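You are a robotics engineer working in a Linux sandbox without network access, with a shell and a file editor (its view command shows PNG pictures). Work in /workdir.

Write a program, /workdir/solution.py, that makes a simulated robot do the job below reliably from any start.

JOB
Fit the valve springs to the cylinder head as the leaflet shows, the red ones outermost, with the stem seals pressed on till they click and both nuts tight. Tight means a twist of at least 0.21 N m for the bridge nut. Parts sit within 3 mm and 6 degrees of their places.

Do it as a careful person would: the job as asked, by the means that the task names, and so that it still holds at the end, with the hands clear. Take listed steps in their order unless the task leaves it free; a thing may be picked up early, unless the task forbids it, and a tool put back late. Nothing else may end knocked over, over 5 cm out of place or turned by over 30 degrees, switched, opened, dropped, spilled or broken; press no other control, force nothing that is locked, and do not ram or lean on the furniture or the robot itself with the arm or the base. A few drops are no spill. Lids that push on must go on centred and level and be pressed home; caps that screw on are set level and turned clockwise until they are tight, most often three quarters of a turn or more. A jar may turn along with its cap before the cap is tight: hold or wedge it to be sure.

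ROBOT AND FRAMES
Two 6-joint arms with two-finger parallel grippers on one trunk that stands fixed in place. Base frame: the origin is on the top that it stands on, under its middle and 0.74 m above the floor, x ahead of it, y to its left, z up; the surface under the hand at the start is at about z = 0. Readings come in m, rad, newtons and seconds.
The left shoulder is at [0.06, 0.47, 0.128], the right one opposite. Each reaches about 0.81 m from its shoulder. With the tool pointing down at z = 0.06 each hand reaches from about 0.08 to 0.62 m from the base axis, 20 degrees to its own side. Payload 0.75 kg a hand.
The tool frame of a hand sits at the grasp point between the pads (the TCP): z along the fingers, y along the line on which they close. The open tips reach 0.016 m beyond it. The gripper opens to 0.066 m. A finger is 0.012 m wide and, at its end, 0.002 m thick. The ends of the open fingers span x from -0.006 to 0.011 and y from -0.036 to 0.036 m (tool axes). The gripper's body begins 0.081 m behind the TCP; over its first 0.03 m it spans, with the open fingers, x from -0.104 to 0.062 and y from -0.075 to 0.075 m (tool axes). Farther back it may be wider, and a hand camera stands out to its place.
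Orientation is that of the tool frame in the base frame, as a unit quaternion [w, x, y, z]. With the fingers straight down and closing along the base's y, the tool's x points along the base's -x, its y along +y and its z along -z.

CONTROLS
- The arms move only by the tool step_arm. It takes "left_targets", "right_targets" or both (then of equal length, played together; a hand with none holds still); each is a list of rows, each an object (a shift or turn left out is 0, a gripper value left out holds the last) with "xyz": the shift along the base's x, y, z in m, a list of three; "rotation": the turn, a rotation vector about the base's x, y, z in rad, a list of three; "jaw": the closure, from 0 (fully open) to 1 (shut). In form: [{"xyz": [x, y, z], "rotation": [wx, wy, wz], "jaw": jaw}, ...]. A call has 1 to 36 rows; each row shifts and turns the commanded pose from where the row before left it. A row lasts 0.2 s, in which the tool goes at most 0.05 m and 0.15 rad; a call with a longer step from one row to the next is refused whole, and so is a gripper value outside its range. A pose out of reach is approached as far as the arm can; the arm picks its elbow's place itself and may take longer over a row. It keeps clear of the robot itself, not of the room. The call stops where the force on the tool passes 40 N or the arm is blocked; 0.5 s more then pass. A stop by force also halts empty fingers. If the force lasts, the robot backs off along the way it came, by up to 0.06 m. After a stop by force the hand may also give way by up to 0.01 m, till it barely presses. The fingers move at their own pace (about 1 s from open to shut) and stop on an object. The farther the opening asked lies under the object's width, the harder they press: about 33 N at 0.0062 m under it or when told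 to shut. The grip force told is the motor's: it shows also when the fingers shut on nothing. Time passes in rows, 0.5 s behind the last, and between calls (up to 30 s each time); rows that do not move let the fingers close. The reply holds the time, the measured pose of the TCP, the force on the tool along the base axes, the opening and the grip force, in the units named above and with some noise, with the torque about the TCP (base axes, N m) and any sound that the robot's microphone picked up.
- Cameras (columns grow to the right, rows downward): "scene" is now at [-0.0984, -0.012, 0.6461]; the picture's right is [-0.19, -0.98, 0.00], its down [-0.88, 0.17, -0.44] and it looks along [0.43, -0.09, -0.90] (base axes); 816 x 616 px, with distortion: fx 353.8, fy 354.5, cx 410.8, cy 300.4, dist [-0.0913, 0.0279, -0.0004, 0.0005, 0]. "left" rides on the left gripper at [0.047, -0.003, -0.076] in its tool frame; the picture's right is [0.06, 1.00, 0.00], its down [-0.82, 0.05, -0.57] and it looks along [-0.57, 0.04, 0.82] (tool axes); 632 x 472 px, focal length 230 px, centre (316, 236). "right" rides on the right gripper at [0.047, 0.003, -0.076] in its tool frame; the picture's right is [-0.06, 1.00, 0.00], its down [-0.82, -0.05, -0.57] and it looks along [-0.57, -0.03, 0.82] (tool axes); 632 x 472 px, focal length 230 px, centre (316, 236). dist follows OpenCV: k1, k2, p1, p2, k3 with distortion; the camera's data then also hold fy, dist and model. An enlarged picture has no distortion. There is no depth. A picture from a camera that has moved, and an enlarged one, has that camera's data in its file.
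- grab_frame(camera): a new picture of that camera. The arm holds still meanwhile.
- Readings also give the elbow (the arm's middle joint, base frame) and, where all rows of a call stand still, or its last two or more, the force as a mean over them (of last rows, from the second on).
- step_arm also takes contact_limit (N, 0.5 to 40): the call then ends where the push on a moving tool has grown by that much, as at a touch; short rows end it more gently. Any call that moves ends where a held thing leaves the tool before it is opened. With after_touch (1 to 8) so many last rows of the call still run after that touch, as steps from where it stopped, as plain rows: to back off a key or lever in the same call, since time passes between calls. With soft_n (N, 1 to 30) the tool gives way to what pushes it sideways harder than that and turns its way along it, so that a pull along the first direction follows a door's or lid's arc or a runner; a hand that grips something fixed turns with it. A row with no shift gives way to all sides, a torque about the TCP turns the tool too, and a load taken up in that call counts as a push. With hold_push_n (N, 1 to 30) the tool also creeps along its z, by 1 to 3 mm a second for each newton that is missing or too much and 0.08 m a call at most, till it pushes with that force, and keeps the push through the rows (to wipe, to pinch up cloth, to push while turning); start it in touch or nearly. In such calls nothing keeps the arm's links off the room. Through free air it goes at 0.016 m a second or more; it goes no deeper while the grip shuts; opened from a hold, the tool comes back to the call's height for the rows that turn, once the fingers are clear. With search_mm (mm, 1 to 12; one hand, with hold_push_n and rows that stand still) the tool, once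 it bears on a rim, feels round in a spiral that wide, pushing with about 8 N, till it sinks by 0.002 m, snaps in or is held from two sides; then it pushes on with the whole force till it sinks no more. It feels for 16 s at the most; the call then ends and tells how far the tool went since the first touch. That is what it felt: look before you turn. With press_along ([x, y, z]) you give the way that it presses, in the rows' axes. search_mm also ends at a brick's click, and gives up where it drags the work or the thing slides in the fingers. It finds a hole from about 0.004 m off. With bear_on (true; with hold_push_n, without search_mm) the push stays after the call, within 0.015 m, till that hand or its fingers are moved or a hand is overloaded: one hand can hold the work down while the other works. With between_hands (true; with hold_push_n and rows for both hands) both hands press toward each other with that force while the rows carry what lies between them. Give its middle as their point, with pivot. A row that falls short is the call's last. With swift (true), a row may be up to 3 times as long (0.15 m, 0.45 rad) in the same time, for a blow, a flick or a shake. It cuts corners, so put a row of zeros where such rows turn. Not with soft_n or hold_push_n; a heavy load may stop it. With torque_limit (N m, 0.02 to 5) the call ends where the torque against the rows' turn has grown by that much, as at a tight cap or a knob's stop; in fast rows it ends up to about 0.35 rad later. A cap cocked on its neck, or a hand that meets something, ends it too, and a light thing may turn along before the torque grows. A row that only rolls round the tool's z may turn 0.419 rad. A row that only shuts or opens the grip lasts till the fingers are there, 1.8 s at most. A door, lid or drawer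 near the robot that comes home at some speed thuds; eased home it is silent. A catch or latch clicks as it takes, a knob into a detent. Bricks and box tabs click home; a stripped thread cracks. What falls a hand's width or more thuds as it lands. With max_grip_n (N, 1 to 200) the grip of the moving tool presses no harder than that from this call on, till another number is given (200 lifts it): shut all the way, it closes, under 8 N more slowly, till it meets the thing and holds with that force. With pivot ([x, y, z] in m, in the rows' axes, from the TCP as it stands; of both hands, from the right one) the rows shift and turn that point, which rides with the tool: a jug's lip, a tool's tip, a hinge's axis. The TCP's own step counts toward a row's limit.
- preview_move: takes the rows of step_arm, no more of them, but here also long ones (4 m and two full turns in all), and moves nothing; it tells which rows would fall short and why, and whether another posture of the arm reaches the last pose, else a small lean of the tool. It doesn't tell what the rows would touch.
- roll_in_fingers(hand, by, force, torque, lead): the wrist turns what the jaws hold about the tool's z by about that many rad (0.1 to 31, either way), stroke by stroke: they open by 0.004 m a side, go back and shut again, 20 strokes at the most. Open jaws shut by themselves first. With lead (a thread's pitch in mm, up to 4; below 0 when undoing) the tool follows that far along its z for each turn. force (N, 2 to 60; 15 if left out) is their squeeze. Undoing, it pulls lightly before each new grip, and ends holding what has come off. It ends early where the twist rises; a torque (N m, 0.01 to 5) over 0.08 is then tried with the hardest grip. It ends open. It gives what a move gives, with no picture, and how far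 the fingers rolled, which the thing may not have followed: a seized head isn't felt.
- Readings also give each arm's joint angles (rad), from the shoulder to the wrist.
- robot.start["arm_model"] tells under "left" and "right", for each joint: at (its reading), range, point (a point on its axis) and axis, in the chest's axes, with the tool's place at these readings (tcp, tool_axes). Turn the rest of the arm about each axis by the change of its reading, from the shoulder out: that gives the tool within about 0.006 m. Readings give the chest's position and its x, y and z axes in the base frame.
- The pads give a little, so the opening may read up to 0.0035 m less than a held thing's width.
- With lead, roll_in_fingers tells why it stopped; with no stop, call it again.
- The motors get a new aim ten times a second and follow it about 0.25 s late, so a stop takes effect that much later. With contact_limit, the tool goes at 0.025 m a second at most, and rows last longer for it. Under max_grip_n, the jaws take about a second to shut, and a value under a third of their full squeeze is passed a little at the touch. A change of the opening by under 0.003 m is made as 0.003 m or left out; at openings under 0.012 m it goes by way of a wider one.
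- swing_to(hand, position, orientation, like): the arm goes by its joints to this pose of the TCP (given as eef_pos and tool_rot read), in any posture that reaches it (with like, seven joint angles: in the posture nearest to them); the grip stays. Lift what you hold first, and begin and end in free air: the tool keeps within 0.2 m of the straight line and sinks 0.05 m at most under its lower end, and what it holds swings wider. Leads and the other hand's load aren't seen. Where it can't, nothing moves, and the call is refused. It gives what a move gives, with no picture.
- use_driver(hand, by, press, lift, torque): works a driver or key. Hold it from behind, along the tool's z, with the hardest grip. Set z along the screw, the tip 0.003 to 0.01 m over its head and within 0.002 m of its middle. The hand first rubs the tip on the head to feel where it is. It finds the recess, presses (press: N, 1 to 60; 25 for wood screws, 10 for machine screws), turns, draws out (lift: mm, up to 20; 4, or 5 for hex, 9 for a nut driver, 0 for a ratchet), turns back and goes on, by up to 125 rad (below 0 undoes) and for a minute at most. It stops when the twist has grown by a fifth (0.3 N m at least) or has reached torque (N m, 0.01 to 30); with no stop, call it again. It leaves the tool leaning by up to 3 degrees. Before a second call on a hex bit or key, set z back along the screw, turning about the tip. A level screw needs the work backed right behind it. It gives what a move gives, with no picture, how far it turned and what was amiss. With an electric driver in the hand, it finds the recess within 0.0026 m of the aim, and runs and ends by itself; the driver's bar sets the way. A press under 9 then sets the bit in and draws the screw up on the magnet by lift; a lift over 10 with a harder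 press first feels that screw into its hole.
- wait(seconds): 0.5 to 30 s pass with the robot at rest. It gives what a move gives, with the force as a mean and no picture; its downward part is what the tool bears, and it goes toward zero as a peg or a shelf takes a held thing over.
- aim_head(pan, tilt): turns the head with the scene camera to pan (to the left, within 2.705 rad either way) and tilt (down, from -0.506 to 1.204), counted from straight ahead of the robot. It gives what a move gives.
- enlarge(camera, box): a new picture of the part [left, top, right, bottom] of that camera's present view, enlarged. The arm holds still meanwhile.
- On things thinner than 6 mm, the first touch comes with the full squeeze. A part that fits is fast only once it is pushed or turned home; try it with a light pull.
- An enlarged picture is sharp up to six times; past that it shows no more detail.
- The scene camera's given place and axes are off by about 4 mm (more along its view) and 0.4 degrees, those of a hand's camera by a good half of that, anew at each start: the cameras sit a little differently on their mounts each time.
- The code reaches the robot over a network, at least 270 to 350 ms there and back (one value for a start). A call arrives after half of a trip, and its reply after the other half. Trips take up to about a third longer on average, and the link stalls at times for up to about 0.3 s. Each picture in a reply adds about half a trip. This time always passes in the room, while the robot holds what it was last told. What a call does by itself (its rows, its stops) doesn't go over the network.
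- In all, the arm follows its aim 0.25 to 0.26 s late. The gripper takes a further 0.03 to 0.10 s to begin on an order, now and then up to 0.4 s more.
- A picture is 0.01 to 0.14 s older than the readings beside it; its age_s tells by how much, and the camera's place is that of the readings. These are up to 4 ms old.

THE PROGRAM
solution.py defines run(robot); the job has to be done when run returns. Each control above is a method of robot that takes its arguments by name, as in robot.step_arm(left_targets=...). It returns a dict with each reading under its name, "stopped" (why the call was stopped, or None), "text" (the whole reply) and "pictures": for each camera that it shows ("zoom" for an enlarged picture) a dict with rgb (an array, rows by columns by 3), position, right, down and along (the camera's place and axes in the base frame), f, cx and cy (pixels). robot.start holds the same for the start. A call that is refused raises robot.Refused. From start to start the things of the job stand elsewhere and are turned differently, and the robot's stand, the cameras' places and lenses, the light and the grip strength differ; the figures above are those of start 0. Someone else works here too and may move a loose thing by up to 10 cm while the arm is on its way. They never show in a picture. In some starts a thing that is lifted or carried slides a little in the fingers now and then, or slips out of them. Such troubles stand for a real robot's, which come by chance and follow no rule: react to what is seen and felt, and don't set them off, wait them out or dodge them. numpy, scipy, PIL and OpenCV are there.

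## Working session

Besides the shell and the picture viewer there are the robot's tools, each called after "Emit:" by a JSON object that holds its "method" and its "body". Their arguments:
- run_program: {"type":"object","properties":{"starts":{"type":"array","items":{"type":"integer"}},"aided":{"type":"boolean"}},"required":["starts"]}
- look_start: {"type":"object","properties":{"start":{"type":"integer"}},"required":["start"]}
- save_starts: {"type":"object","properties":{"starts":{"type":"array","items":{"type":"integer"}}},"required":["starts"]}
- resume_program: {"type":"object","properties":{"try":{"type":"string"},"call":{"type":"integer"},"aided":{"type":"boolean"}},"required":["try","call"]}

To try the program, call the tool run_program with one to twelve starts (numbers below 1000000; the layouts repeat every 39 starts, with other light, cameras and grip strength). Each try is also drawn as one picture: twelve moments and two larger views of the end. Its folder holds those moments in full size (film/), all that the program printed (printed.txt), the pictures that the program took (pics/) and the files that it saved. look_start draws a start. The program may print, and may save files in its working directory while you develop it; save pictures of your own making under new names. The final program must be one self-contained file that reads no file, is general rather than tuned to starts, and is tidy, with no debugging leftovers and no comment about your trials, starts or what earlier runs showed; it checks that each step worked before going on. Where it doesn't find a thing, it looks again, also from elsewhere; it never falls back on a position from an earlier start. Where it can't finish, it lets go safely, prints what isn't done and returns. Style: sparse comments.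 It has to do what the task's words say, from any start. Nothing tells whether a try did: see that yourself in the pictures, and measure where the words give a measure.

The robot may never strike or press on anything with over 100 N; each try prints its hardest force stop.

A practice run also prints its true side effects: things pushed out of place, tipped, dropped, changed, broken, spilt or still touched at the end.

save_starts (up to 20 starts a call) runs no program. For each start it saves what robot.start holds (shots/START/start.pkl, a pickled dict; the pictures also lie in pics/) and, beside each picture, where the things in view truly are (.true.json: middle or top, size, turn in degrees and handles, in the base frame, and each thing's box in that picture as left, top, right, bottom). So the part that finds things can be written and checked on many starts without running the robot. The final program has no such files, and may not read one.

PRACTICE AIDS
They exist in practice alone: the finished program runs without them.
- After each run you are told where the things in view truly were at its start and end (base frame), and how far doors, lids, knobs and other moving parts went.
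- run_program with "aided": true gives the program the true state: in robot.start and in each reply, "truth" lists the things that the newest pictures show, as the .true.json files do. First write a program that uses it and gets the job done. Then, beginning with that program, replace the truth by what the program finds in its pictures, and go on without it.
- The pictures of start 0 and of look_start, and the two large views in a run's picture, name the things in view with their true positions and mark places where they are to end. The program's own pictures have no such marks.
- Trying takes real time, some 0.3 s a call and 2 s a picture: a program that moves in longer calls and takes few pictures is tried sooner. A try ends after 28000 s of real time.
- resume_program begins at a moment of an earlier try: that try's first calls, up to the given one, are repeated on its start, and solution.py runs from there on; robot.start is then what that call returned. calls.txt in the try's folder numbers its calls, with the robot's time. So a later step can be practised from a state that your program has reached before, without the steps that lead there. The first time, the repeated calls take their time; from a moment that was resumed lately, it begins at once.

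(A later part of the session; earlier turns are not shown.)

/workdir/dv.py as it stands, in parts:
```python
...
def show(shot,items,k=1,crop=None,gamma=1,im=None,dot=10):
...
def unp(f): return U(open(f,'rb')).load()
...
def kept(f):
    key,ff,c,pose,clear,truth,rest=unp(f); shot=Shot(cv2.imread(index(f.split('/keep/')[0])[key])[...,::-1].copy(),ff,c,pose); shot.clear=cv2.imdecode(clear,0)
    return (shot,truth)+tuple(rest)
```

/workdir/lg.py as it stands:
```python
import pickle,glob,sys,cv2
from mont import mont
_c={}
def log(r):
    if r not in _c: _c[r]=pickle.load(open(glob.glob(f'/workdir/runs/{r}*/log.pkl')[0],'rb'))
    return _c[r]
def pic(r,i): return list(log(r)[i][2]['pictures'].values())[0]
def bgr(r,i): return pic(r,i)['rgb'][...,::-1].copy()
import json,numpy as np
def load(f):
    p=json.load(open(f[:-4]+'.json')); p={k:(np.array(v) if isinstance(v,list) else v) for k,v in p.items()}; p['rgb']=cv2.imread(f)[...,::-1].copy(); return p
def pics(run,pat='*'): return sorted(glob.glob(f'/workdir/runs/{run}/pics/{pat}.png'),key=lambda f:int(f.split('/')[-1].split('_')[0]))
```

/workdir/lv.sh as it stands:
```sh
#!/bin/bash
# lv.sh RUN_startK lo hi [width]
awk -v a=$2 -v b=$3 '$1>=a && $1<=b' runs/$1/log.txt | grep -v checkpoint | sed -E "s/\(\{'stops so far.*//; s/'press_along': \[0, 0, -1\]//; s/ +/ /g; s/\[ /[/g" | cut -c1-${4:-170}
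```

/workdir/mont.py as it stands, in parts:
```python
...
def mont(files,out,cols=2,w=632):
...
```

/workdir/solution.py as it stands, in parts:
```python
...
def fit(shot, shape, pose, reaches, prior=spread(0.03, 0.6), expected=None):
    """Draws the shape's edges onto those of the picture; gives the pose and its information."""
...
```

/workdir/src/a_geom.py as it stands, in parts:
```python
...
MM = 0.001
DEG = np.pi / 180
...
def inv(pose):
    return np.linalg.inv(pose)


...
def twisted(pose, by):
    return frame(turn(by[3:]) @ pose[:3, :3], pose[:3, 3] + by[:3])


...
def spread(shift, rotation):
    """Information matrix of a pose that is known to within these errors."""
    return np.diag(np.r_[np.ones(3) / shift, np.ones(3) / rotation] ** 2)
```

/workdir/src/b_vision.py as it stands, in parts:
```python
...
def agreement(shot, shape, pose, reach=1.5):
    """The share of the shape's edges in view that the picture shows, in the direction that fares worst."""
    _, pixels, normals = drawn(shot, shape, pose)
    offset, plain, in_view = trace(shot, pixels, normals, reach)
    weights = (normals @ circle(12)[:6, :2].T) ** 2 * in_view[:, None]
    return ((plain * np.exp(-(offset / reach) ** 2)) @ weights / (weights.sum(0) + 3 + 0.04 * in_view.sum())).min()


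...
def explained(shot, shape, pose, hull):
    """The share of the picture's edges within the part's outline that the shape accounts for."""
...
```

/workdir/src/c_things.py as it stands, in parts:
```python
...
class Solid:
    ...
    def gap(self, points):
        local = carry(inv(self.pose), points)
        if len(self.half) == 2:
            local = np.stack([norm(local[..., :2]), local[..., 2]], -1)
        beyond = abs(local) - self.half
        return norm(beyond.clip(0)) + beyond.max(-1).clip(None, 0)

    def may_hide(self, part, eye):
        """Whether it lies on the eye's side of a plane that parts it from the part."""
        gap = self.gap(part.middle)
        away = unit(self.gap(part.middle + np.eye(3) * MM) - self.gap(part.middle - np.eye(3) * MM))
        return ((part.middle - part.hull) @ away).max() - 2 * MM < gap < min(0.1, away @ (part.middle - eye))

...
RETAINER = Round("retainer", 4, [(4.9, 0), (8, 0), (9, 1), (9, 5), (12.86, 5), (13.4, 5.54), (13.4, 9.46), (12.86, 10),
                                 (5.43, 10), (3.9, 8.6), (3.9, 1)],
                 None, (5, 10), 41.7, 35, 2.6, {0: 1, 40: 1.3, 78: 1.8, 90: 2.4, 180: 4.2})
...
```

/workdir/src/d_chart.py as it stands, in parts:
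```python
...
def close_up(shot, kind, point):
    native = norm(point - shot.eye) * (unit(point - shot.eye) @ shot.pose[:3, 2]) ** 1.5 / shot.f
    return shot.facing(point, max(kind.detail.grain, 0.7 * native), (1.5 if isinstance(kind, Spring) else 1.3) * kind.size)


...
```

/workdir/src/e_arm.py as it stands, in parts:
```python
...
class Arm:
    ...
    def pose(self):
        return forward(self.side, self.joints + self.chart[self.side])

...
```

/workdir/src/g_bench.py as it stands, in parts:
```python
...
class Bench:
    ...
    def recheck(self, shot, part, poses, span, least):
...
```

View /workdir/tmp/m.png

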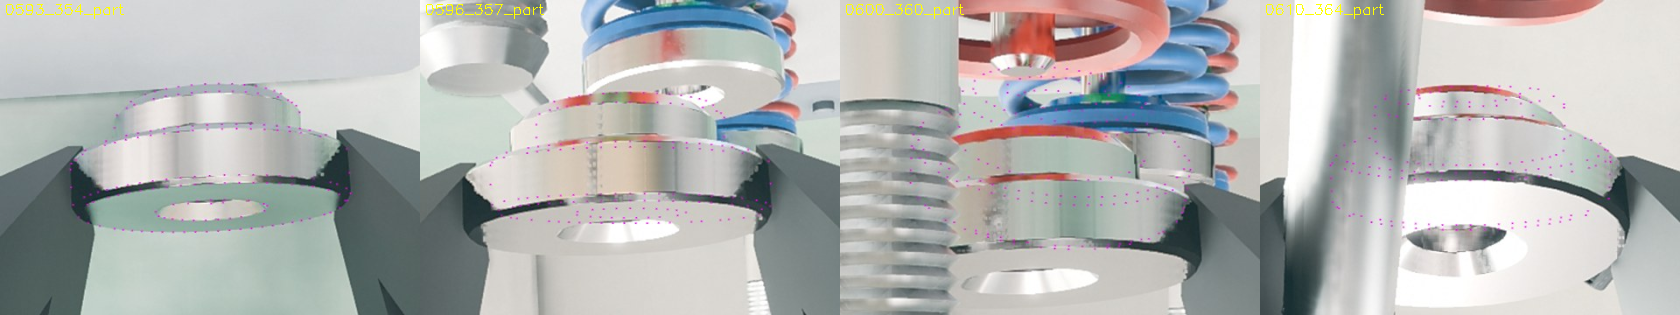

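```bash
cd /workdir && cat > tmp/h1.py <<'E'
from dv import *
run='runs/022_start13'
f=glob.glob(run+'/keep/0596*recheck.pkl')[0]
shot,truth,part,poses,span,solids=kept(f)
print([ (t['name'],t['centre'],t['tilt']) for t in truth if 'retainer' in t['name']], part, shot.f)
job,n,extra=unp(run+'/cp_hover_ret-75.pkl') if os.path.exists(run+'/cp_hover_ret-75.pkl') else None
arm=job.arms[1]; tool=shot.pose@inv(arm.mount)
print('held before',(inv(tool)@part.pose)[:3,2:]*[1,1e3])
res=[]
for a in range(-30,31,5):
  for dx in (-4,-2,0,2,4):
    for dz in (-4,-2,0,2,4):
        p=twisted(part.pose,np.r_[tool[:3,0]*dx*MM+tool[:3,2]*dz*MM,tool[:3,1]*a*DEG])
        if not res: close=close_up(shot,RETAINER,part.middle)
        p=fit(close,RETAINER.detail,p,(4,2.5,2,1.5,1.5),spread(0.006,0.2))[0]
        res.append((agreement(close,RETAINER.detail,p),explained(close,RETAINER.detail,p,RETAINER.hull),p))
res.sort(key=lambda r:-r[0]*r[1])
for a,e,p in res[:5]: print(round(a,2),round(e,2),(inv(tool)@p)[:3,3]*1e3,(inv(tool)@p)[:3,2])
for s in solids:
    if s.gap(part.middle)<0.08 and s.may_hide(part,shot.eye): print('hides',s.half,s.pose[:3,3])
mont([show(shot,[(RETAINER.detail,res[0][2])],1.3),show(shot,[(RETAINER.detail,part.pose)],1.3)],'tmp/m.png',2,800)
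E
./py tmp/h1.py
```

```text
[('spring retainer', [0.324, 0.025, 0.112], 0), ('spring retainer', [0.325, -0.075, 0.112], 0), ('spring retainer', [0.324, -0.025, 0.112], 0), ('spring retainer', [0.325, -0.127, 0.139], 0)] retainer 0.00 [325.4 -127.2 138.8] t0 1025.2
held before [[-0.789  7.419]
 [ 0.    -0.153]
 [-0.614 13.187]]
0.44 0.68 [ 7.511 -0.042 13.438] [-0.789  0.001 -0.614]
0.43 0.68 [ 7.515 -0.043 13.429] [-0.789  0.001 -0.614]
0.43 0.68 [ 7.518 -0.042 13.424] [-0.789  0.001 -0.614]
0.31 0.52 [ 7.627 -0.039 13.566] [-0.773  0.005 -0.635]
0.31 0.51 [ 7.693 -0.033 13.486] [-0.774  0.008 -0.633]
hides [0.004 0.034] [ 0.326 -0.163  0.106]
```

View /workdir/tmp/m.png

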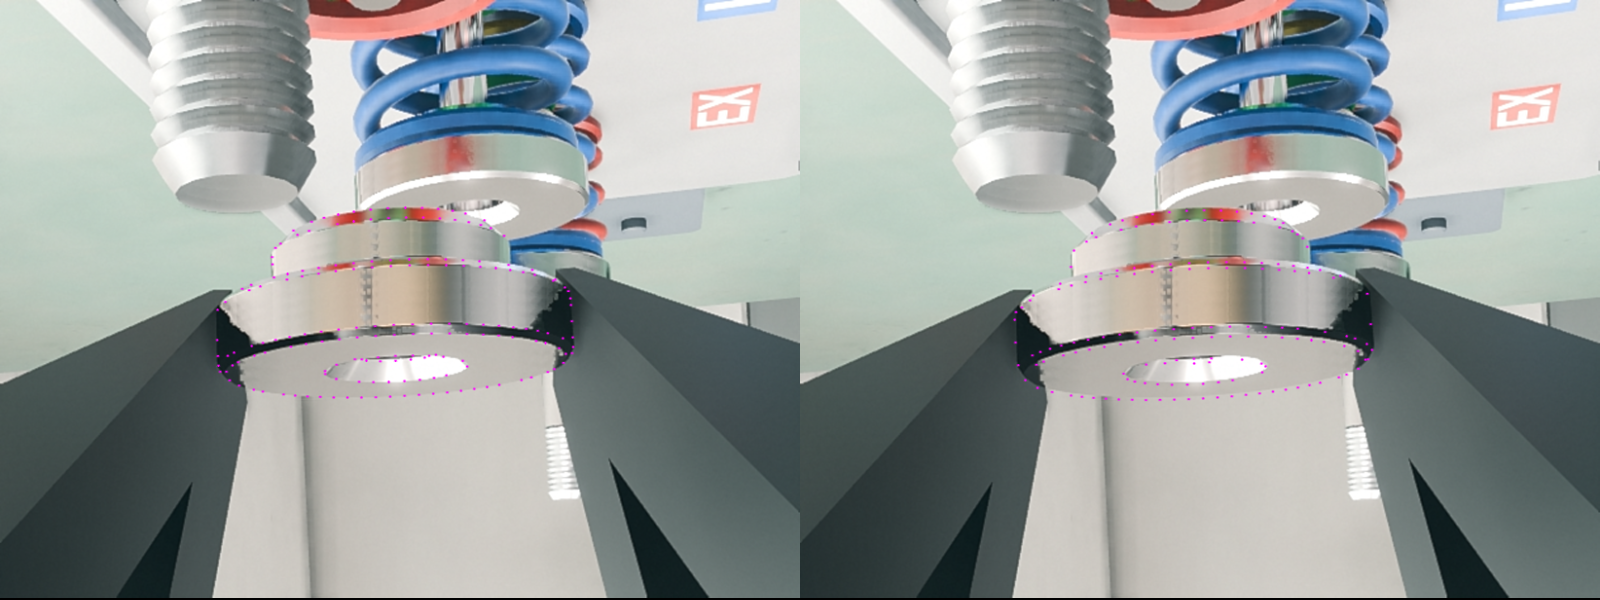

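```bash
cd /workdir && for f in runs/02[02]_*/log.txt; do awk -v f=${f:5:11} '/#####/{k=$5" "$6} /over seat/{if(s){print f,k,n,"before",p,"F",F,"-> after",$0,st; s=0}; p=$0} /search_mm/{s=1;n=$1;st=($0~/sank/)?"SANK":"";F=pf} /hold_push_n/{match($0,/F \[[^]]*\]/); pf=substr($0,RSTART+2,RLENGTH-2)}' $f; done | sed -E 's/ +[0-9]+ +[0-9]+ +over seat//g; s/ +/ /g; s/\[ /[/g' | cut -c1-170
```

```text
022_start1/ seal -75 74 before [0.22 -0.44 16.18] tilt 0.3 F [-0.4 0.2 2. ] -> after [-0.03 0.36 0.9 ] tilt 1.2 
022_start1/ seal -25 180 before [0.04 0.46 12.94] tilt 0.2 F [0.6 -1.1 3. ] -> after [0.46 0.38 0.64] tilt 1.2 
022_start1/ seal 25 224 before [0.43 -0.12 24.83] tilt 0.6 F [4. -5. 0.9] -> after [0.32 -0.33 0.84] tilt 1.4 
022_start10 seal -25 111 before [0.28 -0.33 14.74] tilt 0.2 F [-0.7 -1.4 1.5] -> after [0.28 -0.34 1.28] tilt 1.1 SANK
022_start10 seal 25 176 before [1.46 -0.57 17.58] tilt 0.7 F [1.1 -1.9 3.1] -> after [1.42 -0.6 1.34] tilt 1.4 SANK
022_start10 seal 75 257 before [0.15 0.26 15.42] tilt 0.1 F [0.3 0. 1.6] -> after [0.02 -0.37 1.16] tilt 1.0 
022_start10 red spring 383 before [0.24 -0.29 18.76] tilt 0.4 F [1. 0. 2.4] -> after [0.96 -2.55 -3.09] tilt 1.8 
022_start10 red spring 415 before [0.26 0.22 10.77] tilt 0.6 F [0.4 -1.2 2.1] -> after [0.3 0.16 -0.83] tilt 0.5 
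022_start10 blue spring 506 before [0.02 1.37 7.62] tilt 0.6 F [0.4 -1.2 2.6] -> after [0.82 -0.14 -0.65] tilt 0.2 
022_start13 seal 75 268 before [0.33 -0.21 18.65] tilt 0.2 F [-1.4 0.5 3.1] -> after [0.25 -0.36 1.24] tilt 0.8 SANK
022_start13 retainer 75 430 before [-0.62 1.21 6.14] tilt 0.5 F [-0.6 -2.5 5.7] -> after [0.8 2.23 5.91] tilt 7.8 
022_start13 retainer 75 433 before [0.8 2.23 5.91] tilt 7.8 F [1.5 1. 9.7] -> after [1.44 2.49 6.04] tilt 7.8 
022_start2/ nut 113 613 before [1.15 1.18 12.87] tilt 0.7 F [-0.1 0. 3.5] -> after [0.48 0.35 7.08] tilt 0.8 SANK
022_start31 seal -25 109 before [0.2 0.69 24.59] tilt 0.8 F [1.3 -0.4 0.5] -> after [-0.01 0.35 1.5 ] tilt 1.0 SANK
022_start4/ seal -75 87 before [0.17 -0.06 18.99] tilt 0.3 F [-0.3 -0.3 2. ] -> after [0.89 0.29 1.27] tilt 1.1 
022_start4/ seal 25 172 before [-0.42 0.68 12.42] tilt 0.3 F [-0.2 -1. 2.4] -> after [-0.16 0. 1.21] tilt 0.2 
022_start4/ seal 75 215 before [0.12 -0.26 16.91] tilt 0.2 F [0.4 -0.3 2. ] -> after [0.26 -0.07 1.44] tilt 1.3 SANK
022_start4/ red spring 287 before [-0.69 1.82 3.02] tilt 1.6 F [0.4 -1.3 2.1] -> after [1.25 -0.34 -0.76] tilt 1.4 
022_start4/ blue spring 349 before [-0.36 -0.47 3.73] tilt 0.6 F [-0.3 -0.5 1.4] -> after [1.05 -0.42 -0.79] tilt 0.5 
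022_start6/ seal 25 150 before [-0.96 2.53 27.67] tilt 0.4 F [0.4 -2.5 2.4] -> after [-0.19 0.34 1.35] tilt 1.3 SANK
022_start6/ bridge 0 475 before [0.27 0.75 14.24] tilt 2.8 F [0.8 1.4 0.4] -> after [-0.24 0.87 -0.76] tilt 0.3 
022_start6/ nut 113 507 before [0.16 0.13 12.58] tilt 1.1 F [0. 0.4 0.9] -> after [-0.03 -0.22 7.35] tilt 0.1 
022_start8/ seal 25 155 before [0.09 0.67 16.02] tilt 0.3 F [0.2 -1.9 2. ] -> after [-0.34 -0.28 1.16] tilt 1.2 
```

```bash
cd /workdir && ./lv.sh 022_start10 386 389 130; ./lv.sh 022_start10 440 448 130;  ./lv.sh 022_start10 202 205 130; ./lv.sh 022_start2 426 429 130; ./py - <<'E'
from dv import *
fs=[glob.glob('runs/022_start%d/dr/%04d_*part.jpg'%(k,n))[-1] for k,n in ((10,389),(10,448),(10,202),(10,205),(2,426),(2,429),(1,324),(1,327)) if glob.glob('runs/022_start%d/dr/%04d_*part.jpg'%(k,n))]
mont(fs,'tmp/m.png',4,440)
E
```

```text
 386 719 > step l 1 [0. 0. 0.] 0.43939393939393934 pos [222.9 125.9 106.6] F [-0.1 -0.5 -0.7] w 36.8 
 387 722 > step l 8 [2.1 -3.9 44.8] pos [227. 126.4 134. ] F [-1.3 -0.5 -2.5] w 36.8 
 388 722 sight head 0.54 7 [0.1 -0.26 0.17 0.05 -0.01 -0.01]
 389 722 recheck red spring 0.09 [223.9 120.2 90.6] t0 moved [0.3 -3.38 -1.36]
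 389 722 TRUTH red valve spring [0.225, 0.124, 0.092] tilt 0
 389 722 over seat [0.3 -3.38 -1.36] tilt 0.4
 389 722 TROUBLE a red spring does not sit right
 440 837 > step l 2 [4.2 -1. 1.5] pos [235.6 27.2 139.7] F [-3.8 4.4 -0.8] w 25.0 
 441 839 > step l 7 [-1.5 1.6 -17.1] pos [235.8 27. 127.7] F [1. -1.9 1.2] w 25.0 
 442 844 > step l 18 [0. 0. 0.] {'hold_push_n': 2.5, } pos [235.6 27.6 92.2] F [1.1 -1.3 1.3] w 25.0 
 443 844 sight head 0.64 7 [0.04 -0.21 0.16 0.17 0.06 -0.13]
 444 844 recheck blue spring 0.30 [223.6 23.4 93.0] t0 moved [0.15 0.04 0.1 ]
 444 844 held [4.99 0.01 10.9 ] [0.79 -0.01 -0.61] width 25.0
 444 844 over seat [0.09 -0.1 0.96] tilt 0.2
 445 847 > step l 1 [0. 0. 0.] 0.43939393939393934 pos [235.5 27.6 89.7] F [2.5 -1.3 0. ] w 37.0 
 446 849 > step l 8 [0.7 -2. 48.2] pos [235.2 28.3 124.1] F [0.6 0.1 -3.2] w 37.0 
 447 849 sight head 0.63 7 [0.05 -0.19 -0.05 0.14 0.21 -0.21]
 448 849 recheck blue spring 0.19 [224.4 23.5 94.9] t0 moved [0.87 0.02 2.91]
 448 849 TRUTH blue valve spring [0.225, 0.025, 0.092] tilt 180
 448 849 over seat [0.87 0.02 2.91] tilt 0.5
 448 849 TROUBLE a blue spring does not sit right
 202 374 recheck seal 0.30 [261.7 401.4 21.2] t1 moved [1.67 0.11 0.34]
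 202 374 grip seal tilt 1 lean 0 [3.5 0. 12.8] cost 0.2 [0. 3. inf inf]
 203 378 > step l 1 [0. 0. 0.] 0.5878787878787879 pos [230.9 414.2 81.9] F [0.4 0. 0.6] w 27.0 
 204 382 > step l 16 [33.2 -6.2 -36.1] pos [264.9 407.6 48.6] F [1.4 1. 2.4] w 27.0 
 205 382 recheck seal 0.00 [264.2 408.5 30.8] t11 moved [2.47 7.1 9.56]
 205 382 TROUBLE a seal is no longer where it was
 426 793 recheck retainer 0.48 [304.5 -355.9 20.3] t1 moved [-1.26 -0.15 1.22]
 426 793 grip retainer tilt 1 lean 0 [3.5 0. 14.3] cost 0.0 [0. 3. 4.3 inf inf inf]
 427 797 > step r 1 [0. 0. 0.] 0.4121212121212121 pos [275.6 -374.6 80.7] F [2.1 2. -1.3] w 38.3 
 428 799 > step r 5 [33.3 14.6 -32.2] pos [306.8 -360.4 50.5] F [-0.9 0.1 2. ] w 38.3 
 429 799 recheck retainer 0.01 [297.2 -357.5 21.3] t17 moved [-7.26 -1.56 1.01]
 429 799 TROUBLE a retainer is no longer where it was
```

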